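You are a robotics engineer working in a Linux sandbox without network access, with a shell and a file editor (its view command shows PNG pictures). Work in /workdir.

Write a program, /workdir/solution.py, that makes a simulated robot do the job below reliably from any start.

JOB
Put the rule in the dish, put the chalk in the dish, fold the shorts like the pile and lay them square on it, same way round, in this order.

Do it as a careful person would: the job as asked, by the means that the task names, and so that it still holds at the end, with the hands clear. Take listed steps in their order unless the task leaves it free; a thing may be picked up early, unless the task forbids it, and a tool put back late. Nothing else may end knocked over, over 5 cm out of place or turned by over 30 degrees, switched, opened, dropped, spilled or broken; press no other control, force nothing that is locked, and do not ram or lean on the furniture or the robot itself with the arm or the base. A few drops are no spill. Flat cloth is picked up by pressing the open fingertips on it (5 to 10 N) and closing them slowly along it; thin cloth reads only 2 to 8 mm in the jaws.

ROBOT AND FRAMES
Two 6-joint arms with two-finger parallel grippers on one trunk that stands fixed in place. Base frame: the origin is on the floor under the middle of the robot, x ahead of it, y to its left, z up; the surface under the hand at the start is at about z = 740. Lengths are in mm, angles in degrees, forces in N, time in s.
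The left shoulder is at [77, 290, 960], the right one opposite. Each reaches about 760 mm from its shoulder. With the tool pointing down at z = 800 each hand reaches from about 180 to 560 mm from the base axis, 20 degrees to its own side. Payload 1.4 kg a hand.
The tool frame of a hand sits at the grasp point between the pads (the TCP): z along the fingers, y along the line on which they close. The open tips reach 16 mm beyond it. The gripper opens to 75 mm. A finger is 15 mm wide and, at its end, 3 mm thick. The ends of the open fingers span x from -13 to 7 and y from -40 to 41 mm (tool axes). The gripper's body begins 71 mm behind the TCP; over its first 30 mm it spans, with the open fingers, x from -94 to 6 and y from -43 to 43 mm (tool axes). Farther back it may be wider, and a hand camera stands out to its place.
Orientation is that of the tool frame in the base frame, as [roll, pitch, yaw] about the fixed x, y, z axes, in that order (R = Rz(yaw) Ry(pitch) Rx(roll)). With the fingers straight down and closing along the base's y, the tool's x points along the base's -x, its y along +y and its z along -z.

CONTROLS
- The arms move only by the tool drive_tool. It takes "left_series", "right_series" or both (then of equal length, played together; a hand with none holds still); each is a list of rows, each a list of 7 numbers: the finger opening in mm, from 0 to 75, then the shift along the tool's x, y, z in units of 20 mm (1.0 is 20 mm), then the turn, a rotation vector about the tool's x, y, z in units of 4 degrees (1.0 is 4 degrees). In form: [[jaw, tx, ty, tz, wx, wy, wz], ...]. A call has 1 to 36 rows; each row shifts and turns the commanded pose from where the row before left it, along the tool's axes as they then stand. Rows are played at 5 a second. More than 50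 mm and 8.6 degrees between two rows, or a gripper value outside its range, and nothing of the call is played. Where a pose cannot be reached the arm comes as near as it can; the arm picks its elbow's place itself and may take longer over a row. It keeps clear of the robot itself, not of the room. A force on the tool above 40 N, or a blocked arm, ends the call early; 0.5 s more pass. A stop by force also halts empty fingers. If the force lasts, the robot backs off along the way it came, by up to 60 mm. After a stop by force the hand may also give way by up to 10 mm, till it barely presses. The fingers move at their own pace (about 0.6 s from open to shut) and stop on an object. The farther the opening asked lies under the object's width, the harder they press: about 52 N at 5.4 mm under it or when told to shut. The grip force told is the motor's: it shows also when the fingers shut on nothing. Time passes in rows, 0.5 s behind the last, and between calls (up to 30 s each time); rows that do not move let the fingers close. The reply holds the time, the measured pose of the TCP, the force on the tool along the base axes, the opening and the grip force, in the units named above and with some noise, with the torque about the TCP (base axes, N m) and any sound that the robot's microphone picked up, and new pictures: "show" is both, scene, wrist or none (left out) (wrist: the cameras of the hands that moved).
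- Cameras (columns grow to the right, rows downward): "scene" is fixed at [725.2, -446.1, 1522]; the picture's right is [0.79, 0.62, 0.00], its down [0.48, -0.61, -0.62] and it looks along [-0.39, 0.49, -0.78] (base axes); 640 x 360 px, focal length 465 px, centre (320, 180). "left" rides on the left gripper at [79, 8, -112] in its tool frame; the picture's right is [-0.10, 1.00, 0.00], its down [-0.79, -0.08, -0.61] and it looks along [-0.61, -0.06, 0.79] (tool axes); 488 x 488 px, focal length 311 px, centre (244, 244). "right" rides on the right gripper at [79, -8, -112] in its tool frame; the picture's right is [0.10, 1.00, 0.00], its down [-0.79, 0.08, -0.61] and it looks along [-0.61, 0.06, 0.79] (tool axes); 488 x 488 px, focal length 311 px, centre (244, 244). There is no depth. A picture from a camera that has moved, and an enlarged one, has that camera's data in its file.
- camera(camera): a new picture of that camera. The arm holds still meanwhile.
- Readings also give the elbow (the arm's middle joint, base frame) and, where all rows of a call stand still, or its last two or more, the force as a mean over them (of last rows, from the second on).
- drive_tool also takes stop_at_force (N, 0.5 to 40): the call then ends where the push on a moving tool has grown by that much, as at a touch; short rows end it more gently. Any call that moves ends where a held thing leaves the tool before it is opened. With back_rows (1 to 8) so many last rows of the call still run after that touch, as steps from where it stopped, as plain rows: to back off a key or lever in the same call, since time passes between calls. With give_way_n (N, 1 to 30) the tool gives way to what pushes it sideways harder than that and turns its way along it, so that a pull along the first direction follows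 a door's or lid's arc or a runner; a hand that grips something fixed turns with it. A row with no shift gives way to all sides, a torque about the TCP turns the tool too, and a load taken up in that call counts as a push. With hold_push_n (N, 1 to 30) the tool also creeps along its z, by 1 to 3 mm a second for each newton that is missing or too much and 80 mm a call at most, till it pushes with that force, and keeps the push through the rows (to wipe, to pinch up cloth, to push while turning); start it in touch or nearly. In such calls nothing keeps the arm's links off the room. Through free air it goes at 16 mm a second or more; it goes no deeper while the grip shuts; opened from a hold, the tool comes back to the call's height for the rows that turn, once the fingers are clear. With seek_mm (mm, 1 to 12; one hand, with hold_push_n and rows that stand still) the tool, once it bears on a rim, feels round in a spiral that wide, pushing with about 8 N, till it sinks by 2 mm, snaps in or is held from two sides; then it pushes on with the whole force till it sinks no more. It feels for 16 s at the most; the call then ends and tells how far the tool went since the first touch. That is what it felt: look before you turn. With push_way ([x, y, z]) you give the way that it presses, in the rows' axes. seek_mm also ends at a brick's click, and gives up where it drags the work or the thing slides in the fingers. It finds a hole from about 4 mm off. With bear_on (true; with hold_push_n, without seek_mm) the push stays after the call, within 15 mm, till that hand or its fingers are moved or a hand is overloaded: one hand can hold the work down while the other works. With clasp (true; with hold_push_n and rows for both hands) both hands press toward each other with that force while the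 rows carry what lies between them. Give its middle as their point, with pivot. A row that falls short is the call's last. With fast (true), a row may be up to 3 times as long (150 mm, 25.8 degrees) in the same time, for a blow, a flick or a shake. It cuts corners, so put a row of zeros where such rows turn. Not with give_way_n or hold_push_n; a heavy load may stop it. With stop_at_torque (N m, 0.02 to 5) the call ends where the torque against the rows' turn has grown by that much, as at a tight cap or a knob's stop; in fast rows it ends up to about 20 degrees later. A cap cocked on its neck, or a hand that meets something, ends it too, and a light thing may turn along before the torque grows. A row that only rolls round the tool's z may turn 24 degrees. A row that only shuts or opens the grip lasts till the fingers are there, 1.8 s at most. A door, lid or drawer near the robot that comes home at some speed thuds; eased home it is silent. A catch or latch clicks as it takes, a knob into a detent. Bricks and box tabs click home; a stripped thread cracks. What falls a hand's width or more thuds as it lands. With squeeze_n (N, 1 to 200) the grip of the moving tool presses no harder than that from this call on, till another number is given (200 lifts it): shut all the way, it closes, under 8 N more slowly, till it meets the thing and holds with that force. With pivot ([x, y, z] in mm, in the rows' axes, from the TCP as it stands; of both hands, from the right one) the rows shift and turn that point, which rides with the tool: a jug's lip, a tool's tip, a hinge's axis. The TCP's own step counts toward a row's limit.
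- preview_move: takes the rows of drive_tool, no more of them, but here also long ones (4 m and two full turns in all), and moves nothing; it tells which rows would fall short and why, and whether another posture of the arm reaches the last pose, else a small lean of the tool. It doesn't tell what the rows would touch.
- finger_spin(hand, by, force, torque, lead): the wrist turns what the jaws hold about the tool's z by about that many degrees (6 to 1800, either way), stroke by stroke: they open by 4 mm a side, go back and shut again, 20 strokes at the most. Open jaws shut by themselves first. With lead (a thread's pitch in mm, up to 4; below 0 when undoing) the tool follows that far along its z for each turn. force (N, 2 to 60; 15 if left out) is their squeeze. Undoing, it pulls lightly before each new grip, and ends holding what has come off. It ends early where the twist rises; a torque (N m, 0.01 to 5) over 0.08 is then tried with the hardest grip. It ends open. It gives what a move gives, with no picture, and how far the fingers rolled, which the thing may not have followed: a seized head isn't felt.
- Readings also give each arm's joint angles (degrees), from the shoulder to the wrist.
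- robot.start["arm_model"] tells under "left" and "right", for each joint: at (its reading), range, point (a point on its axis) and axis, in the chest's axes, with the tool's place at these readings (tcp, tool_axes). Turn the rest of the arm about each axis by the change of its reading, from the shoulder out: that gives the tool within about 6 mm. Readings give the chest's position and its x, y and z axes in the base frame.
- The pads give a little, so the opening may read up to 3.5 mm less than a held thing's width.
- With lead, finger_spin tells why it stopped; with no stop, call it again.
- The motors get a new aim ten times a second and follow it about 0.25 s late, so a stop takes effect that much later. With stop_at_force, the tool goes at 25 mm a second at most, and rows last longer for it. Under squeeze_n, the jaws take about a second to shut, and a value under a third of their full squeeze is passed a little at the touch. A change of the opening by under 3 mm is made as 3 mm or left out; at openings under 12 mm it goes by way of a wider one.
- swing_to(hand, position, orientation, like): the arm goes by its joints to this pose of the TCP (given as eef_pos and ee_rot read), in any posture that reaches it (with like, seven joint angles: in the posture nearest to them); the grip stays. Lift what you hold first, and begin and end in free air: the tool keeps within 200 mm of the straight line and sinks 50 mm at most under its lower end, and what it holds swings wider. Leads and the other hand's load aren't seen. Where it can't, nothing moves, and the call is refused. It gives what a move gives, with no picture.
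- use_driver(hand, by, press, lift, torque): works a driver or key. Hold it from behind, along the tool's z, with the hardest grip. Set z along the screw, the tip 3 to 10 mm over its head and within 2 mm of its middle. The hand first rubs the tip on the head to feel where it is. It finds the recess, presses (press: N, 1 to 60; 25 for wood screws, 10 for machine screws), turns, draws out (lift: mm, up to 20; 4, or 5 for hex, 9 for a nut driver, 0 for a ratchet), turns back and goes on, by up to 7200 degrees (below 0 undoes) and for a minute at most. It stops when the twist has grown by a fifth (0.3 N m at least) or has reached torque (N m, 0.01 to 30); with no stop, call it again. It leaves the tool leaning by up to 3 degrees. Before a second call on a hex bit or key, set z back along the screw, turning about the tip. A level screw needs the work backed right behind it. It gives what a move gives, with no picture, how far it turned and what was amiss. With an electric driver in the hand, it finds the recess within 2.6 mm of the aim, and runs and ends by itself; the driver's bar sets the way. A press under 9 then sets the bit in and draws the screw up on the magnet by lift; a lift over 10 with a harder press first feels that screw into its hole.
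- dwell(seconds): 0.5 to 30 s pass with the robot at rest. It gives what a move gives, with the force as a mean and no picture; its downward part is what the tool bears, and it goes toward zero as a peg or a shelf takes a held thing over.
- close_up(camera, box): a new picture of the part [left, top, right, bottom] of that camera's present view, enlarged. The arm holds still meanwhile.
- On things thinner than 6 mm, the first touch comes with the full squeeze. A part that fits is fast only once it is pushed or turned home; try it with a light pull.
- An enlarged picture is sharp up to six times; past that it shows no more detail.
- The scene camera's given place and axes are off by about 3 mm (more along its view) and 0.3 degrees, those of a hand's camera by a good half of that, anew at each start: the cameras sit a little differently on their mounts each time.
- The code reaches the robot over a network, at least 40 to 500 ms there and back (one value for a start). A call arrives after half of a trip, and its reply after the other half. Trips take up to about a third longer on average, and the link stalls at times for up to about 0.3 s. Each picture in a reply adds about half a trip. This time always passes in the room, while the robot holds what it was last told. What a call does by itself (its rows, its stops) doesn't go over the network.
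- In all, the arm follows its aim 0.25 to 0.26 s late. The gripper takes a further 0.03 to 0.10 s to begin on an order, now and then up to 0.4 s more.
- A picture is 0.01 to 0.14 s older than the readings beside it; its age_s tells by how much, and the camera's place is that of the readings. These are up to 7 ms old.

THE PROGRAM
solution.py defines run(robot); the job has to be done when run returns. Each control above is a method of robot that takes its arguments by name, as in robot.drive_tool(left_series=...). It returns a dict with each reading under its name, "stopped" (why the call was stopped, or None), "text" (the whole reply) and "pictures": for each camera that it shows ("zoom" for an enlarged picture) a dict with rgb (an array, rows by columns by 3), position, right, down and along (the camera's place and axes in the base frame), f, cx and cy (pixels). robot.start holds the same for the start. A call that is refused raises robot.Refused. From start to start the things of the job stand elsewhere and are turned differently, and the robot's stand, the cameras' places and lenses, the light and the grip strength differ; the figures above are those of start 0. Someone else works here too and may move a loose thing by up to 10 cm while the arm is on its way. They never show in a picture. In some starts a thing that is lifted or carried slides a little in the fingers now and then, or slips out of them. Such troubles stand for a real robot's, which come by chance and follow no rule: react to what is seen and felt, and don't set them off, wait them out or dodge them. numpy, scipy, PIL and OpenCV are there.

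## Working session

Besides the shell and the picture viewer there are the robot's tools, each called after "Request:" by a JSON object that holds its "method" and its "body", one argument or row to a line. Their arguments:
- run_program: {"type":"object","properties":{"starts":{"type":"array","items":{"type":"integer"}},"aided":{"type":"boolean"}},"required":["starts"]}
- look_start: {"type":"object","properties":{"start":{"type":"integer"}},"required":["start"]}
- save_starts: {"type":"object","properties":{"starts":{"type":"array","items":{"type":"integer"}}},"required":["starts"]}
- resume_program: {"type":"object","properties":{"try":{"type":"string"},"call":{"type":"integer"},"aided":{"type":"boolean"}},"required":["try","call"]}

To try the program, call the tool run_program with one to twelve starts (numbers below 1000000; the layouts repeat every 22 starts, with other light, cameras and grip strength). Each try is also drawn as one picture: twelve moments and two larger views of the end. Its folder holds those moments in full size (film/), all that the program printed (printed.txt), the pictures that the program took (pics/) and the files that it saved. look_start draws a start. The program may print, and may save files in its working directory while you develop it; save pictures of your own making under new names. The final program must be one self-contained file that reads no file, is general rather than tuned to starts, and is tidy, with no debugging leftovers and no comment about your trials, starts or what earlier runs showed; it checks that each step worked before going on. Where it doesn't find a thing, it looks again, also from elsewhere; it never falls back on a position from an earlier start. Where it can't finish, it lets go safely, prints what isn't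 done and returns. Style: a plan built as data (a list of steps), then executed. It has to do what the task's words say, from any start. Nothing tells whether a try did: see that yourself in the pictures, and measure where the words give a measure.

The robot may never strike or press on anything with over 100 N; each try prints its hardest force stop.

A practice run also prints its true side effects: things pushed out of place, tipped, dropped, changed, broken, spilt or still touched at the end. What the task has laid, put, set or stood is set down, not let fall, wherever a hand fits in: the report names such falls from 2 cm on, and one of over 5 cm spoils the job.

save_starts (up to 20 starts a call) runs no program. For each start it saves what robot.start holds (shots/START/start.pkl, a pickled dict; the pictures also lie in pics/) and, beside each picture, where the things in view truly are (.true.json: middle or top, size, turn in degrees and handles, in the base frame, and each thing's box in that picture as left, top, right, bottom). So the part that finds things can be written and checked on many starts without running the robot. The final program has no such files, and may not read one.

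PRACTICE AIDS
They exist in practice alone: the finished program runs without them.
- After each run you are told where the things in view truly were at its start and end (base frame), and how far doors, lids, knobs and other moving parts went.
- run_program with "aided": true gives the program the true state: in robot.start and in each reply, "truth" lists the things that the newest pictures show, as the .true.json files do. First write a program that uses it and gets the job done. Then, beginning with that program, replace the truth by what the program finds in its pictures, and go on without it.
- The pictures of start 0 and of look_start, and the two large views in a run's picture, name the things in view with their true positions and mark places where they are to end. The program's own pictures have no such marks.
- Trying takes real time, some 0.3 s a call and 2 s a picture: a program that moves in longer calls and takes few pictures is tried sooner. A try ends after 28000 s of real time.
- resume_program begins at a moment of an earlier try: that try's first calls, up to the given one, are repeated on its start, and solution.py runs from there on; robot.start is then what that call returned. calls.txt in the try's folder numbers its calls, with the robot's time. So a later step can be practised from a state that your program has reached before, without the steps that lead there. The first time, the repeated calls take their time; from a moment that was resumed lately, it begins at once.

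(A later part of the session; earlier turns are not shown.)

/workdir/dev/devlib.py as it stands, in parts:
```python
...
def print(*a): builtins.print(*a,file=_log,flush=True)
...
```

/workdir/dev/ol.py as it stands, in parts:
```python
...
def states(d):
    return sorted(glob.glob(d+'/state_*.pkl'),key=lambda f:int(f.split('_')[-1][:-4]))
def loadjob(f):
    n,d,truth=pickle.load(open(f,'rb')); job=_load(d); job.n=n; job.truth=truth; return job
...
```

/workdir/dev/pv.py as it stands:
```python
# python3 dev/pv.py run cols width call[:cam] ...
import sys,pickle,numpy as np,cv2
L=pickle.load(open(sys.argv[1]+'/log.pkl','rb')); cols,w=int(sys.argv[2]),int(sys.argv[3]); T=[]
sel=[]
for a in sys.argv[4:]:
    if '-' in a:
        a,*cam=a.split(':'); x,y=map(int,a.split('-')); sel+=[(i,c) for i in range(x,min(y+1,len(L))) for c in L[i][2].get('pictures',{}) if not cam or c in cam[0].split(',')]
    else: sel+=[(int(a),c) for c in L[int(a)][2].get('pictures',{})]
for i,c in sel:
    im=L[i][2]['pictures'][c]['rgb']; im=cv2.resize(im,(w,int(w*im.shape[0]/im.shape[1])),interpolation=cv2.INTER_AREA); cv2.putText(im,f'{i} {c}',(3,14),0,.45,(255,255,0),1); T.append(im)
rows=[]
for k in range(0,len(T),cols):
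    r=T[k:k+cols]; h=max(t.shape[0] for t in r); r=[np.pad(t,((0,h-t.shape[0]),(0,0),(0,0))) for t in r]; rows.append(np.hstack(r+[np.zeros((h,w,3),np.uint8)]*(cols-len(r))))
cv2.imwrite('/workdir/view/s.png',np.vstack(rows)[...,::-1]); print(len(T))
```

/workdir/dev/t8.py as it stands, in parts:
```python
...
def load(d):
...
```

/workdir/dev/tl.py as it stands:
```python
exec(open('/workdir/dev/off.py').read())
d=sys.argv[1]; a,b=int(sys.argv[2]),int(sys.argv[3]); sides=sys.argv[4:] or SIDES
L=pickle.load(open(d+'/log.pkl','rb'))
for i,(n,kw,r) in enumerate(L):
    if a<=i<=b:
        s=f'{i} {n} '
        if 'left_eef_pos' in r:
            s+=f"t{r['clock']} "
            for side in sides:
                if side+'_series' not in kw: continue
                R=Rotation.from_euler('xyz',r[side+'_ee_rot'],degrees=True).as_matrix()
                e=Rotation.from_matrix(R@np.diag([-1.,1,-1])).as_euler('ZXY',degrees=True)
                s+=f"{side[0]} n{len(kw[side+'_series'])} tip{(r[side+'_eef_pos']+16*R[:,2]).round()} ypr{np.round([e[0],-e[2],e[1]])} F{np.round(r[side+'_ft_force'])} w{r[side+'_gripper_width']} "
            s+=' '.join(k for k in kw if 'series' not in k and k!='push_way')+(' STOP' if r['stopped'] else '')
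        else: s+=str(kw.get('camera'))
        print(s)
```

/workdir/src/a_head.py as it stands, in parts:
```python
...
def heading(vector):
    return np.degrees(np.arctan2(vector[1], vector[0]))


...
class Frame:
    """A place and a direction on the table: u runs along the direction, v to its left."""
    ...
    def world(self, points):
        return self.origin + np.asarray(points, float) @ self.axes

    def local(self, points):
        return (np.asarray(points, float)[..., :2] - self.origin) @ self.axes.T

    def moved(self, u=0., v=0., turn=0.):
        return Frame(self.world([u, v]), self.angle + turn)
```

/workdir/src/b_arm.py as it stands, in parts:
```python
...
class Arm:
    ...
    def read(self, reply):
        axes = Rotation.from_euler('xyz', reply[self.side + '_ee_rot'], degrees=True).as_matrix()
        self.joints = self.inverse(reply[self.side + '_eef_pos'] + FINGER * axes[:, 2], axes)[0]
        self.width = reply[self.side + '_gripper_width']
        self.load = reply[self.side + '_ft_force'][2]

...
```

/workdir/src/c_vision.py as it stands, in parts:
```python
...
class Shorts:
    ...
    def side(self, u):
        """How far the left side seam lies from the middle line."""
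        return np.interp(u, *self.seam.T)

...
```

```bash
cd /workdir; python3 - <<'E'
exec(open('/workdir/dev/ol.py').read())
Ls=pickle.load(open('/workdir/dev/layouts.pkl','rb'))
job=loadjob(states('runs/036_start6')[0]); sh=job.shorts
print(job.hands.arms['right'].base, job.hands.arms['left'].base, sh.hem, sh.waist, [round(sh.side(u)) for u in range(-180,300,40)])
for k in sorted(Ls):
    l=Ls[k]
    ws=l.get('work shorts'); 
    f=Frame(np.array(ws[:2])+[-50,2],-5)
    d=l['dish']; df=Frame(d[:2],d[2]+90)
    c=f.local(df.world(np.array([[1,1],[1,-1],[-1,-1],[-1,1],[1,1]])*[85,60]))
    pts=np.vstack([np.linspace(a,b,60) for a,b in zip(c,c[1:])])
    gaps=[]
    for u in (sh.hem+30,sh.hem+55,sh.hem+80,sh.hem+110):
        m=np.abs(pts[:,0]-u)<16
        gaps.append(round(pts[m,1].min()-sh.side(u)) if m.any() else None)
    p=l['pile1']
    print(k,'crotch',f.origin,'dish',d,'gaps',gaps,'pile',p)
E
python3 dev/tl.py runs/036_start18 103 122 right| cut -c1-200;  python3 dev/tl.py runs/036_start8 115 124 right| cut -c1-200; python3 dev/pv.py runs/036_start18 4 400 93-102 111-120 147-156
```

```text
[  60. -300.] [ 60. 300.] -184.8805223612028 289.05406659613 [317, 313, 310, 306, 301, 285, 279, 268, 254, 237, 217, 198]
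0 crotch [ 418. -258.] dish (311.0, 161.0, -105.0) gaps [32, 30, 28, 27] pile (391.0, -780.0, -86.0)
1 crotch [ 418. -258.] dish (302.0, 200.0, -68.0) gaps [56, 72, 87, 106] pile (454.0, -746.0, -94.0)
2 crotch [ 418. -258.] dish (293.0, 205.0, -95.0) gaps [75, 78, 81, 83] pile (474.0, -753.0, -83.0)
3 crotch [ 368. -308.] dish (281.0, 158.0, -112.0) gaps [83, 78, 73, 67] pile (414.0, -811.0, -84.0)
4 crotch [ 418. -258.] dish (315.0, 178.0, -119.0) gaps [44, 36, 27, 29] pile (429.0, -788.0, -95.0)
5 crotch [ 418. -308.] dish (287.0, 146.0, -92.0) gaps [66, 70, 74, 78] pile (495.0, -812.0, -82.0)
6 crotch [ 418. -208.] dish (286.0, 237.0, -90.0) gaps [57, 62, 66, 71] pile (446.0, -730.0, -95.0)
7 crotch [ 368. -308.] dish (242.0, 111.0, -93.0) gaps [31, 35, 38, 42] pile (457.0, -823.0, -87.0)
8 crotch [ 468. -208.] dish (354.0, 227.0, -69.0) gaps [32, 48, 63, 79] pile (456.0, -749.0, -89.0)
9 crotch [ 418. -208.] dish (298.0, 225.0, -97.0) gaps [45, 47, 49, 51] pile (497.0, -740.0, -84.0)
10 crotch [ 418. -258.] dish (304.0, 177.0, -68.0) gaps [32, 48, 62, 80] pile (522.0, -779.0, -82.0)
11 crotch [ 368. -308.] dish (268.0, 128.0, -81.0) gaps [41, 50, 59, 69] pile (382.0, -818.0, -83.0)
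12 crotch [ 368. -308.] dish (257.0, 96.0, -90.0) gaps [15, 20, 25, 30] pile (425.0, -818.0, -108.0)
13 crotch [ 468. -208.] dish (379.0, 224.0, -97.0) gaps [48, 50, 51, 53] pile (472.0, -729.0, -91.0)
14 crotch [ 368. -308.] dish (254.0, 108.0, -85.0) gaps [25, 32, 39, 47] pile (448.0, -824.0, -95.0)
15 crotch [ 418. -258.] dish (301.0, 183.0, -90.0) gaps [53, 57, 62, 68] pile (430.0, -796.0, -89.0)
16 crotch [ 418. -258.] dish (339.0, 175.0, -100.0) gaps [51, 52, 52, 52] pile (456.0, -772.0, -96.0)
17 crotch [ 368. -308.] dish (276.0, 115.0, -97.0) gaps [39, 40, 42, 44] pile (354.0, -804.0, -93.0)
18 crotch [ 468. -108.] dish (345.0, 335.0, -91.0) gaps [55, 59, 64, 68] pile (489.0, -597.0, -97.0)
19 crotch [ 368. -308.] dish (245.0, 120.0, -95.0) gaps [41, 43, 46, 48] pile (392.0, -803.0, -88.0)
20 crotch [ 418. -258.] dish (318.0, 181.0, -79.0) gaps [42, 52, 62, 73] pile (409.0, -797.0, -88.0)
21 crotch [ 418. -258.] dish (313.0, 167.0, -86.0) gaps [34, 41, 47, 55] pile (460.0, -787.0, -85.0)
103 drive_tool t194.3 r n18 tip[ 484. -100.  854.] ypr[-4. 12.  2.] F[-7. -3. -0.] w75.0 
104 drive_tool t196.2 r n6 tip[492. -98. 768.] ypr[-4. 13.  2.] F[0. 0. 2.] w75.0 
105 drive_tool t197.6 r n3 tip[492. -98. 758.] ypr[-4. 13.  2.] F[-3. -1.  3.] w75.0 hold_push_n
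106 drive_tool t198.9 r n3 tip[493. -98. 748.] ypr[-4. 13.  2.] F[-2. -1.  2.] w75.0 hold_push_n
107 drive_tool t200.2 r n3 tip[493. -98. 746.] ypr[-4. 13.  2.] F[-6. -2. 12.] w75.0 hold_push_n
108 drive_tool t204.0 r n15 tip[434. -87. 747.] ypr[-4. 18.  3.] F[ 7.  0. 11.] w75.0 hold_push_n
109 drive_tool t205.7 r n5 tip[403. -88. 865.] ypr[-4. 14.  3.] F[ 0. -0. -2.] w75.0 
110 drive_tool t209.8 r n17 tip[ 268. -610.  975.] ypr[-51.  16.  -2.] F[-1.  0. -2.] w75.0 
111 drive_tool t215.2 
112 camera left
113 drive_tool t218.7 
114 camera left
115 drive_tool t223.9 
116 drive_tool t226.9 r n11 tip[ 311. -367.  938.] ypr[-118.    0.   -4.] F[ 2. -2.  1.] w75.0 
117 camera right
118 drive_tool t230.3 r n11 tip[ 663. -292.  945.] ypr[-110.  -15.   26.] F[-7.  2. -2.] w75.0 
119 camera right
120 drive_tool t234.4 r n15 tip[ 272. -609.  976.] ypr[-51.  16.  -0.] F[-0.  0. -0.] w75.0 
121 drive_tool t238.9 r n18 tip[434. -88. 846.] ypr[-5. 12.  3.] F[-4. -3. -0.] w75.0 
122 drive_tool t240.8 r n6 tip[444. -88. 759.] ypr[-6. 12.  3.] F[-2.  0.  3.] w75.0 
115 drive_tool t200.1 r n15 tip[ 483. -205.  848.] ypr[-3. 11.  2.] F[-4. -2.  0.] w75.0 
116 drive_tool t202.0 r n6 tip[ 490. -205.  762.] ypr[-3. 11.  2.] F[-1.  1.  2.] w75.0 
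117 drive_tool t203.3 r n3 tip[ 490. -204.  752.] ypr[-3. 11.  2.] F[-0.  0.  2.] w75.0 hold_push_n
118 drive_tool t204.6 r n3 tip[ 490. -204.  743.] ypr[-3. 11.  2.] F[-6. -1.  9.] w75.0 hold_push_n
119 drive_tool t205.9 r n3 tip[ 490. -204.  743.] ypr[-3. 11.  2.] F[-5. -1. 10.] w75.0 hold_push_n
120 drive_tool t207.2 r n3 tip[ 488. -202.  744.] ypr[-3. 13.  2.] F[ 4.  1. 10.] w75.0 hold_push_n
121 drive_tool t209.0 r n5 tip[ 472. -203.  863.] ypr[-3. 12.  2.] F[-1.  1. -2.] w75.0 
122 drive_tool t212.5 r n14 tip[ 272. -607.  979.] ypr[-49.  15.  -0.] F[ 3. -4.  2.] w75.0 
123 drive_tool t215.8 
124 camera left
12
```

View /workdir/runs/036_start18/film.png

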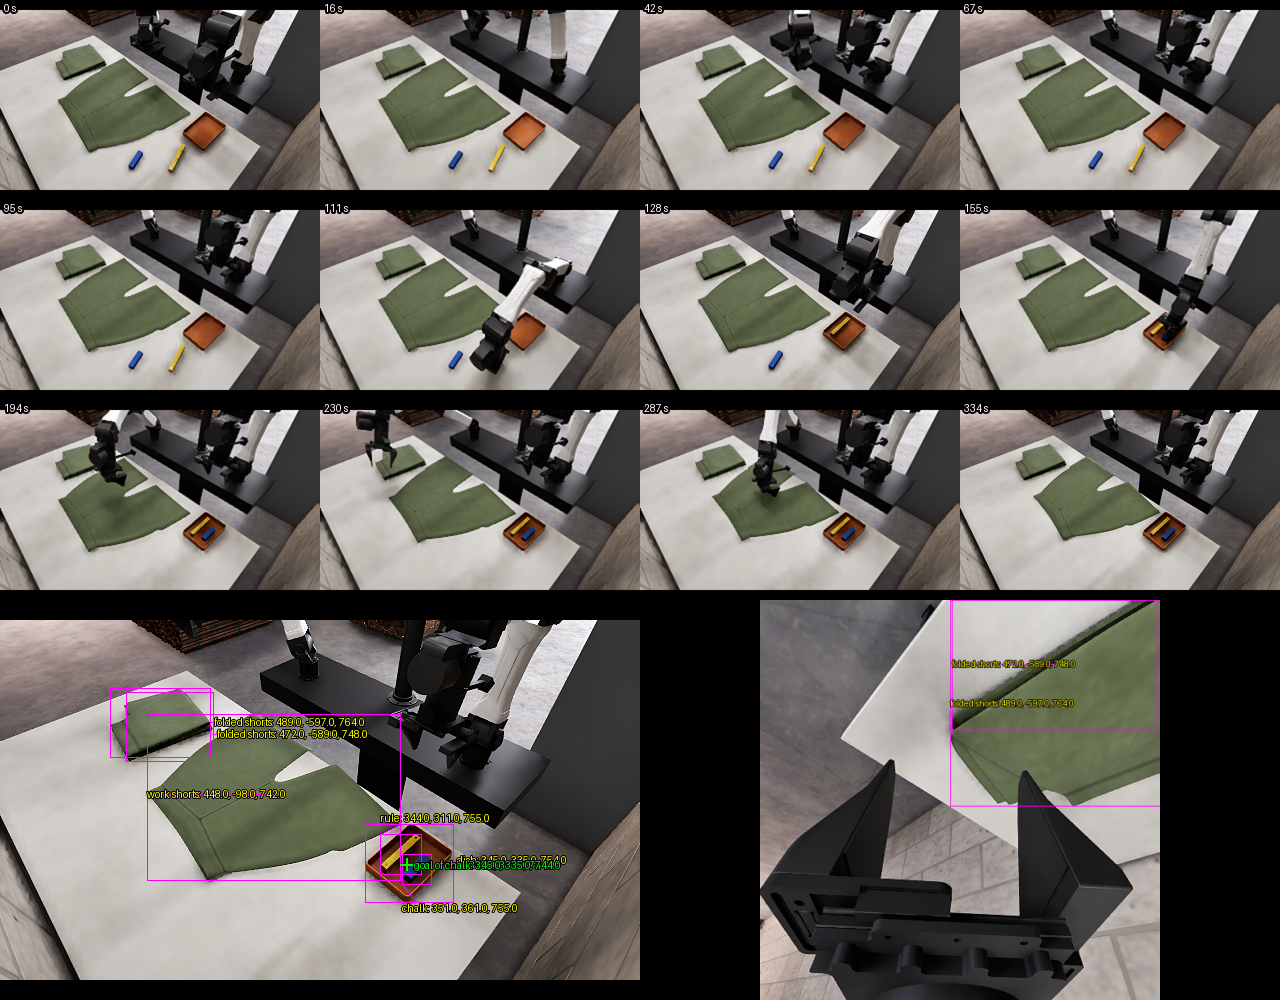

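```bash
cd /workdir; cat > dev/towdata.py <<'E'
exec(open('/workdir/dev/ol.py').read())
def towdata(d):
    L=pickle.load(open(d+'/log.pkl','rb')); out=[]; T={}; tip=None; started=False
    txt=open(d+'/my.txt').read()
    import re
    m=re.search(r'checkpoint fold_across call (\d+)',txt) or re.search(r'checkpoint S2 call (\d+)',txt)
    if not m: return None
    n0=int(m.group(1)); pile=None
    for i,(n,kw,r) in enumerate(L):
        for t in r.get('truth',[]):
            if t['name']=='folded shorts' and t['centre'][2]>756: pile=Frame(t['centre'][:2],t['yaw']+90).moved(139,158.5)
        t=[t for t in r.get('truth',[]) if t['name']=='work shorts']
        if 'true_tips' in r: tip=r['true_tips']['right'][0]; w=r['right_gripper_width']
        if i>=n0 and t and n=='drive_tool' and ('right_series' in kw or i==n0) and w<20:
            out.append((i,tip,np.array(t[0]['own_corners']+[t[0]['neck']]),np.array(t[0]['corners']),np.array(t[0]['centre'])))
    return pile,out
if __name__=='__main__':
  for d in sys.argv[1:]:
    r=towdata(d)
    if not r: continue
    pile,out=r; print(d,pile)
    for i,tip,own,cor,cen in out:
        f=Frame(own[4,:2],heading(own[4]-own[2])-90)
        print(i,'tip',pile.local(tip).round(),round(tip[2]),'neck',pile.local(own[4]).round(),own[4,2],'ang %.1f'%(f.angle-pile.angle),'grip',f.local(tip).round(),'cor',f.local(cor).round().astype(int).tolist(),'hems',f.local(own[:2]).round().astype(int).tolist())
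E
python3 dev/towdata.py runs/036_start6 runs/036_start5 runs/036_start10 runs/036_start19 runs/036_start20 | cut -c1-230
```

```text
runs/036_start6 F(598.3 -584.2 -5.0)
201 tip [-171.  276.] 761 neck [ 84. 516.] 746.0 ang -0.8 grip [-252. -243.] cor [[-108, -309], [0, 2], [-273, -4], [-274, -275]] hems [[-143, -305], [-108, -309]]
205 tip [-164.  229.] 765 neck [ 57. 509.] 749.0 ang 8.8 grip [-261. -243.] cor [[-285, -274], [-109, -309], [0, 0], [-278, -4]] hems [[-144, -306], [-109, -309]]
209 tip [-142.  159.] 767 neck [ 11. 481.] 749.0 ang 22.1 grip [-263. -240.] cor [[-288, -271], [-111, -310], [0, 0], [-278, -2]] hems [[-146, -306], [-111, -310]]
213 tip [-122.  101.] 773 neck [-24. 445.] 748.0 ang 31.8 grip [-264. -241.] cor [[-286, -270], [0, -197], [0, 0], [-278, -3]] hems [[-148, -306], [-114, -311]]
217 tip [-103.   49.] 784 neck [-50. 399.] 748.0 ang 39.3 grip [-262. -238.] cor [[-283, -267], [-116, -311], [0, 0], [-277, -1]] hems [[-150, -306], [-116, -311]]
221 tip [-83. -10.] 790 neck [-69. 345.] 748.0 ang 45.7 grip [-264. -237.] cor [[-284, -264], [-116, -312], [0, 0], [-278, -1]] hems [[-154, -305], [-116, -312]]
225 tip [-72. -68.] 794 neck [-69. 288.] 750.0 ang 47.3 grip [-264. -239.] cor [[-284, -263], [0, -196], [0, 0], [-277, -2]] hems [[-157, -267], [-113, -303]]
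229 tip [ -81. -117.] 786 neck [-46. 236.] 751.0 ang 42.5 grip [-264. -237.] cor [[-285, -258], [0, -195], [0, 0], [-279, -2]] hems [[-134, -225], [-111, -293]]
233 tip [ -99. -168.] 791 neck [-17. 175.] 750.0 ang 33.5 grip [-258. -241.] cor [[-279, -264], [0, -197], [0, 0], [-274, -1]] hems [[-123, -231], [-104, -295]]
237 tip [-147. -199.] 783 neck [  8. 121.] 747.0 ang 20.5 grip [-257. -246.] cor [[-276, -269], [-97, -297], [0, 0], [-272, -6]] hems [[-111, -236], [-97, -297]]
241 tip [-204. -204.] 784 neck [16. 77.] 746.0 ang 8.9 grip [-261. -243.] cor [[-278, -267], [-100, -299], [-1, 1], [-281, -9]] hems [[-117, -234], [-100, -299]]
245 tip [-245. -222.] 783 neck [-6. 40.] 748.0 ang 8.1 grip [-273. -226.] cor [[-292, -249], [-115, -290], [0, 1], [-281, 10]] hems [[-129, -225], [-115, -290]]
249 tip [-285. -192.] 784 neck [-10.  30.] 750.0 ang -0.3 grip [-274. -223.] cor [[-129, -300], [0, 1], [-282, 1], [-292, -255]] hems [[-135, -236], [-129, -300]]
253 tip [-316. -207.] 789 neck [-50.  26.] 769.0 ang 1.8 grip [-273. -225.] cor [[0, -194], [0, 0], [-277, -6], [-288, -259]] hems [[-141, -243], [-137, -308]]
254 tip [-318. -203.] 789 neck [-50.  26.] 769.0 ang 1.2 grip [-273. -223.] cor [[0, -195], [0, 0], [-276, -7], [-287, -259]] hems [[-142, -245], [-138, -310]]
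255 tip [-322. -196.] 786 neck [-50.  25.] 770.0 ang 0.3 grip [-274. -220.] cor [[0, -195], [0, 0], [-275, -9], [-287, -254]] hems [[-146, -246], [-144, -308]]
256 tip [-322. -200.] 794 neck [-50.  25.] 769.0 ang 0.3 grip [-273. -224.] cor [[0, -195], [0, 0], [-276, -8], [-286, -258]] hems [[-145, -246], [-143, -311]]
runs/036_start5 F(610.6 -636.7 8.0)
209 tip [-86. 375.] 760 neck [188. 572.] 754.0 ang -10.7 grip [-233. -244.] cor [[-82, -307], [0, 0], [-271, -9], [-260, -280]] hems [[-112, -293], [-82, -307]]
213 tip [-88. 324.] 764 neck [156. 566.] 756.0 ang 0.3 grip [-245. -240.] cor [[-270, -275], [-87, -307], [0, 0], [-270, -3]] hems [[-116, -291], [-87, -307]]
217 tip [-85. 275.] 764 neck [124. 551.] 757.0 ang 8.9 grip [-249. -240.] cor [[-271, -274], [-88, -307], [0, 0], [-270, -1]] hems [[-118, -290], [-88, -307]]
221 tip [-74. 231.] 763 neck [ 95. 536.] 756.0 ang 17.1 grip [-251. -242.] cor [[-270, -275], [-87, -307], [0, 0], [-270, -4]] hems [[-116, -292], [-87, -307]]
225 tip [-57. 168.] 763 neck [ 60. 495.] 756.0 ang 27.1 grip [-253. -239.] cor [[-271, -271], [-90, -307], [0, 0], [-269, -3]] hems [[-118, -292], [-90, -307]]
229 tip [-40. 109.] 769 neck [ 38. 450.] 756.0 ang 33.9 grip [-255. -239.] cor [[-271, -271], [-89, -307], [0, 0], [-270, -1]] hems [[-119, -291], [-89, -307]]
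233 tip [-35.  51.] 785 neck [ 32. 391.] 756.0 ang 35.1 grip [-250. -239.] cor [[-266, -272], [-87, -308], [0, 0], [-271, -3]] hems [[-116, -292], [-87, -308]]
237 tip [-42.   1.] 795 neck [ 41. 331.] 756.0 ang 32.2 grip [-246. -235.] cor [[-264, -266], [-88, -308], [0, 0], [-270, -2]] hems [[-117, -292], [-88, -308]]
241 tip [-57. -45.] 794 neck [ 51. 280.] 756.0 ang 28.3 grip [-250. -235.] cor [[-268, -263], [-90, -306], [0, 0], [-270, -3]] hems [[-119, -288], [-90, -306]]
245 tip [-80. -85.] 788 neck [ 68. 226.] 757.0 ang 21.1 grip [-250. -238.] cor [[-267, -266], [-87, -302], [0, 0], [-269, -5]] hems [[-115, -281], [-87, -302]]
249 tip [-114. -125.] 788 neck [ 78. 160.] 757.0 ang 11.5 grip [-245. -241.] cor [[-262, -270], [-83, -298], [0, 0], [-269, -11]] hems [[-107, -281], [-83, -298]]
253 tip [-155. -155.] 787 neck [ 78. 100.] 752.0 ang 1.6 grip [-240. -248.] cor [[-256, -278], [-68, -301], [0, 0], [-265, -19]] hems [[-86, -286], [-68, -301]]
257 tip [-196. -187.] 794 neck [52. 52.] 749.0 ang -1.1 grip [-243. -244.] cor [[-259, -274], [-71, -302], [0, 0], [-262, -11]] hems [[-88, -285], [-71, -302]]
261 tip [-242. -195.] 786 neck [39. 10.] 770.0 ang -6.5 grip [-256. -236.] cor [[-272, -267], [-84, -300], [0, 0], [-264, 2]] hems [[-101, -283], [-84, -300]]
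runs/036_start10 F(637.6 -603.7 8.0)
182 tip [-122.  344.] 759 neck [169. 538.] 748.0 ang -10.3 grip [-251. -244.] cor [[-81, -300], [0, 0], [-266, -16], [-267, -270]] hems [[-119, -299], [-81, -300]]
186 tip [-124.  293.] 764 neck [135. 536.] 751.0 ang -0.4 grip [-258. -245.] cor [[-274, -269], [-82, -300], [0, 0], [-261, -6]] hems [[-120, -298], [-82, -300]]
190 tip [-117.  246.] 766 neck [102. 528.] 751.0 ang 9.2 grip [-261. -243.] cor [[-276, -268], [-83, -299], [0, 0], [-270, -13]] hems [[-120, -297], [-83, -299]]
194 tip [-98. 182.] 763 neck [ 58. 505.] 751.0 ang 21.5 grip [-263. -244.] cor [[-276, -270], [-83, -300], [0, 0], [-270, -13]] hems [[-120, -296], [-83, -300]]
198 tip [-74. 123.] 768 neck [ 23. 467.] 751.0 ang 31.8 grip [-263. -241.] cor [[-276, -267], [-83, -300], [0, 0], [-269, -13]] hems [[-119, -296], [-83, -300]]
202 tip [-55.  69.] 783 neck [  1. 419.] 751.0 ang 38.7 grip [-262. -238.] cor [[-274, -265], [-84, -302], [0, 0], [-269, -13]] hems [[-120, -297], [-84, -302]]
206 tip [-54.  20.] 794 neck [  1. 363.] 751.0 ang 38.0 grip [-255. -236.] cor [[-268, -261], [-83, -303], [0, 0], [-271, -14]] hems [[-117, -298], [-83, -303]]
210 tip [-61. -38.] 797 neck [  9. 310.] 752.0 ang 36.0 grip [-260. -241.] cor [[-264, -269], [-81, -302], [0, 0], [-271, -15]] hems [[-113, -291], [-81, -302]]
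214 tip [-77. -92.] 792 neck [ 19. 248.] 753.0 ang 32.0 grip [-262. -238.] cor [[-266, -266], [-84, -298], [0, 0], [-271, -14]] hems [[-113, -279], [-84, -298]]
218 tip [-102. -141.] 801 neck [ 36. 186.] 753.0 ang 23.6 grip [-257. -244.] cor [[-258, -271], [-77, -294], [0, 0], [-271, -20]] hems [[-107, -265], [-77, -294]]
222 tip [-144. -168.] 789 neck [ 50. 133.] 752.0 ang 12.5 grip [-255. -251.] cor [[-256, -278], [-67, -286], [0, 0], [-270, -22]] hems [[-95, -244], [-74, -293]]
226 tip [-198. -194.] 793 neck [41. 74.] 748.0 ang 4.1 grip [-257. -250.] cor [[-274, -263], [-65, -286], [0, 0], [-272, -18]] hems [[-92, -239], [-70, -291]]
230 tip [-244. -195.] 792 neck [30. 37.] 757.0 ang -1.3 grip [-269. -238.] cor [[-285, -254], [-79, -290], [0, 0], [-274, -6]] hems [[-104, -233], [-79, -290]]
runs/036_start19 F(525.4 -639.7 2.0)
202 tip [-48. 374.] 759 neck [221. 571.] 756.0 ang -7.9 grip [-239. -233.] cor [[-3, -195], [1, 2], [-272, -13], [-261, -265]] hems [[-124, -271], [-95, -281]]
206 tip [-57. 326.] 760 neck [189. 568.] 757.0 ang 2.1 grip [-254. -232.] cor [[-273, -265], [-104, -290], [0, 3], [-274, -9]] hems [[-133, -272], [-104, -290]]
210 tip [-57. 277.] 764 neck [151. 554.] 757.0 ang 10.8 grip [-256. -233.] cor [[-275, -265], [-104, -291], [0, 2], [-274, -8]] hems [[-134, -272], [-104, -291]]
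214 tip [-53. 232.] 765 neck [118. 535.] 758.0 ang 18.4 grip [-259. -233.] cor [[-276, -265], [-6, -194], [0, 3], [-274, -8]] hems [[-133, -273], [-104, -291]]
218 tip [-45. 165.] 764 neck [ 77. 492.] 758.0 ang 28.2 grip [-262. -231.] cor [[-282, -257], [-105, -290], [1, 3], [-274, -6]] hems [[-135, -273], [-105, -290]]
222 tip [-38. 111.] 771 neck [ 49. 447.] 758.0 ang 34.6 grip [-263. -228.] cor [[-283, -254], [-8, -194], [0, 4], [-274, -5]] hems [[-138, -274], [-108, -292]]
226 tip [-32.  58.] 785 neck [ 29. 398.] 758.0 ang 39.0 grip [-261. -226.] cor [[-279, -253], [-109, -293], [0, 4], [-275, -6]] hems [[-140, -273], [-109, -293]]
230 tip [-32.   3.] 797 neck [ 15. 342.] 758.0 ang 41.0 grip [-258. -226.] cor [[-271, -258], [-108, -293], [-1, 4], [-276, -8]] hems [[-138, -274], [-108, -293]]
234 tip [-43. -48.] 791 neck [ 17. 292.] 758.0 ang 38.6 grip [-259. -229.] cor [[-276, -259], [-101, -290], [0, 4], [-275, -6]] hems [[-134, -269], [-101, -290]]
238 tip [ -62. -102.] 799 neck [ 40. 228.] 758.0 ang 30.7 grip [-256. -231.] cor [[-272, -260], [-93, -285], [0, 4], [-276, -9]] hems [[-129, -257], [-93, -285]]
242 tip [ -92. -142.] 800 neck [ 61. 166.] 757.0 ang 20.4 grip [-251. -235.] cor [[-266, -266], [-6, -195], [0, 3], [-273, -13]] hems [[-121, -246], [-87, -282]]
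246 tip [-145. -170.] 795 neck [ 58. 110.] 755.0 ang 9.9 grip [-248. -241.] cor [[-263, -273], [-79, -286], [-1, 2], [-272, -18]] hems [[-101, -238], [-79, -286]]
250 tip [-196. -185.] 790 neck [48. 63.] 752.0 ang 2.4 grip [-254. -238.] cor [[-270, -271], [-85, -289], [-1, 1], [-271, -13]] hems [[-106, -234], [-85, -289]]
254 tip [-226. -203.] 795 neck [28. 35.] 760.0 ang 1.6 grip [-260. -231.] cor [[-276, -264], [-91, -286], [0, 0], [-274, -4]] hems [[-113, -230], [-91, -286]]
258 tip [-252. -180.] 793 neck [32. 24.] 766.0 ang -4.9 grip [-267. -227.] cor [[-105, -291], [-1, 2], [-274, -2], [-282, -256]] hems [[-122, -234], [-105, -291]]
runs/036_start20 F(542.4 -634.7 2.0)
207 tip [-57. 352.] 758 neck [217. 560.] 755.0 ang -8.2 grip [-242. -245.] cor [[-79, -296], [0, 0], [-265, -13], [-252, -283]] hems [[-102, -307], [-79, -296]]
211 tip [-67. 307.] 758 neck [185. 550.] 757.0 ang 0.7 grip [-254. -239.] cor [[-267, -276], [-89, -296], [0, 0], [-265, -6]] hems [[-112, -304], [-89, -296]]
215 tip [-67. 263.] 763 neck [153. 534.] 757.0 ang 8.3 grip [-257. -237.] cor [[-269, -273], [-91, -296], [0, 0], [-266, -4]] hems [[-115, -303], [-91, -296]]
219 tip [-63. 199.] 763 neck [109. 505.] 757.0 ang 18.1 grip [-259. -237.] cor [[-269, -275], [-94, -299], [0, 0], [-266, -5]] hems [[-117, -305], [-94, -299]]
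223 tip [-56. 142.] 765 neck [ 77. 465.] 757.0 ang 26.0 grip [-262. -232.] cor [[-272, -271], [-97, -299], [0, 0], [-265, -2]] hems [[-121, -305], [-97, -299]]
227 tip [-51.  91.] 775 neck [ 53. 423.] 756.0 ang 31.0 grip [-260. -231.] cor [[-270, -271], [-98, -301], [0, 0], [-266, -4]] hems [[-123, -307], [-98, -301]]
231 tip [-48.  35.] 789 neck [ 30. 370.] 756.0 ang 36.0 grip [-259. -226.] cor [[-269, -266], [-104, -304], [0, 0], [-267, -4]] hems [[-130, -309], [-104, -304]]
235 tip [-54. -20.] 787 neck [ 17. 319.] 756.0 ang 37.3 grip [-262. -227.] cor [[-273, -268], [-100, -304], [0, 0], [-266, -3]] hems [[-126, -308], [-100, -304]]
239 tip [-62. -62.] 792 neck [ 23. 275.] 757.0 ang 34.3 grip [-260. -230.] cor [[-272, -268], [-97, -302], [0, 0], [-267, -7]] hems [[-123, -303], [-97, -302]]
243 tip [ -77. -109.] 799 neck [ 44. 216.] 757.0 ang 27.8 grip [-259. -231.] cor [[-271, -268], [-95, -301], [0, 0], [-266, -7]] hems [[-120, -301], [-95, -301]]
247 tip [-114. -138.] 791 neck [ 65. 162.] 756.0 ang 16.9 grip [-259. -234.] cor [[-270, -269], [-95, -301], [0, 0], [-265, -9]] hems [[-121, -301], [-95, -301]]
251 tip [-160. -164.] 793 neck [ 63. 109.] 752.0 ang 6.3 grip [-252. -247.] cor [[-260, -281], [-78, -304], [0, 0], [-267, -22]] hems [[-94, -297], [-78, -304]]
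255 tip [-205. -189.] 797 neck [38. 67.] 751.0 ang 3.4 grip [-258. -241.] cor [[-267, -275], [-85, -303], [0, 0], [-265, -8]] hems [[-100, -293], [-85, -303]]
259 tip [-230. -205.] 796 neck [23. 41.] 756.0 ang 2.3 grip [-262. -236.] cor [[-274, -269], [-91, -300], [0, 0], [-266, 1]] hems [[-105, -291], [-91, -300]]
263 tip [-248. -203.] 796 neck [22. 30.] 768.0 ang 0.1 grip [-270. -232.] cor [[-281, -265], [-101, -301], [0, 0], [-268, 4]] hems [[-115, -292], [-101, -301]]
267 tip [-258. -198.] 800 neck [21. 22.] 774.0 ang -2.6 grip [-269. -232.] cor [[-106, -304], [0, 0], [-268, 3], [-279, -264]] hems [[-120, -294], [-106, -304]]
```

```bash
cd /workdir; for s in 15 46 3 33; do grep -h "RESULT\|S1 res\|halved" runs/035_start$s/my.txt | cut -c1-250; done; for s in 5 10 19 20; do grep -h "RESULT\|S1 res\|halved \[\|measure_pile F" runs/036_start$s/my.txt | cut -c1-250; done; python3 - <<'E'
import pickle,cv2,numpy as np
T=[]
for s in (15,46,3,33):
    L=pickle.load(open(f'/workdir/runs/035_start{s}/log.pkl','rb'))
    P=[(n,p) for n,kw,r in L for c,p in r.get('pictures',{}).items()]
    z=[p for n,p in P if n=='close_up'][-1]; w=[p for n,p in P if n=='camera'][-2:]
    T.append(np.hstack([cv2.resize(z['rgb'],(711,400))]+[cv2.resize(p['rgb'],(400,400)) for p in w]))
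cv2.imwrite('/workdir/view/s.png',np.vstack(T)[...,::-1])
E
```

```text
S1 result hem [18.3 14. ] waist [-10.5   8.4] z [767. 743. 744. 766.] top 768.0
halved [-187.5 -315.3] [300.   -0.8] [np.float64(-7.5601637662841945), np.float64(-5.828952413549022), np.float64(-2.478703595452055)]
halved F(453.6 -22.6 -3.8) None
== checkpoint halved call 97 clock 191.7 real 342
RESULT pile est [-2.  -5.5] -1.3 corners [[-264.0, -259.0], [-55.0, -275.0], [-1.0, 28.0], [-271.0, 13.0]] own [[-71.0, -248.0], [-55.0, -275.0], [13.0, -166.0], [4.0, -163.0], [-1.0, 28.0]] top 802.0
S1 result hem [31.3 -4.2] waist [-2.5  8.9] z [765. 743. 744. 761.] top 767.0
halved [-186.1 -320.1] [306.2  -1.1] [np.float64(-11.427667396080896), np.float64(-10.314284187655685), np.float64(-4.346776486998263)]
halved F(444.1 -27.1 -4.4) None
== checkpoint halved call 97 clock 195.9 real 373
RESULT pile est [-3.8 -6.1] -1.4 corners [[-263.0, -263.0], [-67.0, -281.0], [10.0, 12.0], [-262.0, 2.0]] own [[-89.0, -213.0], [-67.0, -281.0], [14.0, -180.0], [9.0, -179.0], [10.0, 12.0]] top 807.0
S1 result hem [22.   0.8] waist [-9.1  3.7] z [764. 742. 744. 767.] top 768.0
halved [-188.6 -316.9] [299.9  -6.2] [np.float64(-14.446573484084677), np.float64(-12.442753107182147), np.float64(-7.754744508118791)]
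halved F(451.1 -20.5 -1.8) None
== checkpoint halved call 98 clock 189.8 real 348
RESULT pile est [-4.7 -6.6] -1.0 corners [[-272.0, -251.0], [-64.0, -284.0], [2.0, 25.0], [-255.0, 11.0]] own [[-82.0, -278.0], [-64.0, -284.0], [12.0, -166.0], [2.0, -171.0], [2.0, 25.0]] top 804.0
S1 result hem [19.5 -7.9] waist [-10.5  -8.6] z [767. 742. 744. 768.] top 768.0
halved [-186.7 -320. ] [301.6 -10. ] [np.float64(-13.632934641801675), np.float64(-11.695272835549364), np.float64(-10.855741735763514)]
halved F(450.3 -24.1 -3.3) None
== checkpoint halved call 98 clock 168.4 real 335
RESULT pile est [ -9.9 -12.9] -1.4 corners [[-259.0, -272.0], [-51.0, -306.0], [37.0, -17.0], [-225.0, -4.0]] own [[-65.0, -293.0], [-51.0, -306.0], [23.0, -199.0], [22.0, -217.0], [38.0, -23.0]] top 804.0
S1 result hem [14.8  9.3] waist [-10.1   2.8] z [755. 742. 744. 766.] top 767.0
halved [-187.2 -314.6] [298.9  -8.9] [np.float64(-16.98184370339167), np.float64(-14.477881160510371), np.float64(-10.071147185129295)]
measure_pile F(454.0 -24.3 -2.3) (F(610.6 -648.8 5.9), np.float64(269.9269643058925), np.float64(769.7660523621295))
S1 result hem [13.1 19.6] waist [-6.5  9.7] z [763. 742. 744. 767.] top 768.0
halved [-186.3 -314.4] [302.6  -0.9] [np.float64(-7.667704019901874), np.float64(-3.2817167473387), np.float64(-1.6756222561189396)]
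measure_pile F(458.9 -25.4 -4.1) (F(630.1 -613.4 6.4), np.float64(269.9428900000569), np.float64(774.2742031206964))
S1 result hem [16.3 12.9] waist [-6.8 -4.4] z [769. 742. 743. 767.] top 771.0
halved [-187.2 -315.5] [299.8  -8.3] [np.float64(-16.933766452515787), np.float64(-11.989010179236839), np.float64(-9.186867080643491)]
measure_pile F(458.0 -12.7 -5.4) (F(527.7 -647.0 0.1), np.float64(271.8603449718057), np.float64(771.9489131862449))
S1 result hem [17.3 -6.3] waist [-5.2  5.8] z [759. 742. 744. 765.] top 766.0
halved [-186.8 -324. ] [301.5  -2.2] [np.float64(-11.56718359624042), np.float64(-8.743055665446537), np.float64(-4.6372876340089855)]
measure_pile F(457.8 -32.7 -3.5) (F(533.8 -644.0 0.2), np.float64(270.1586580423392), np.float64(769.6041703243386))
```

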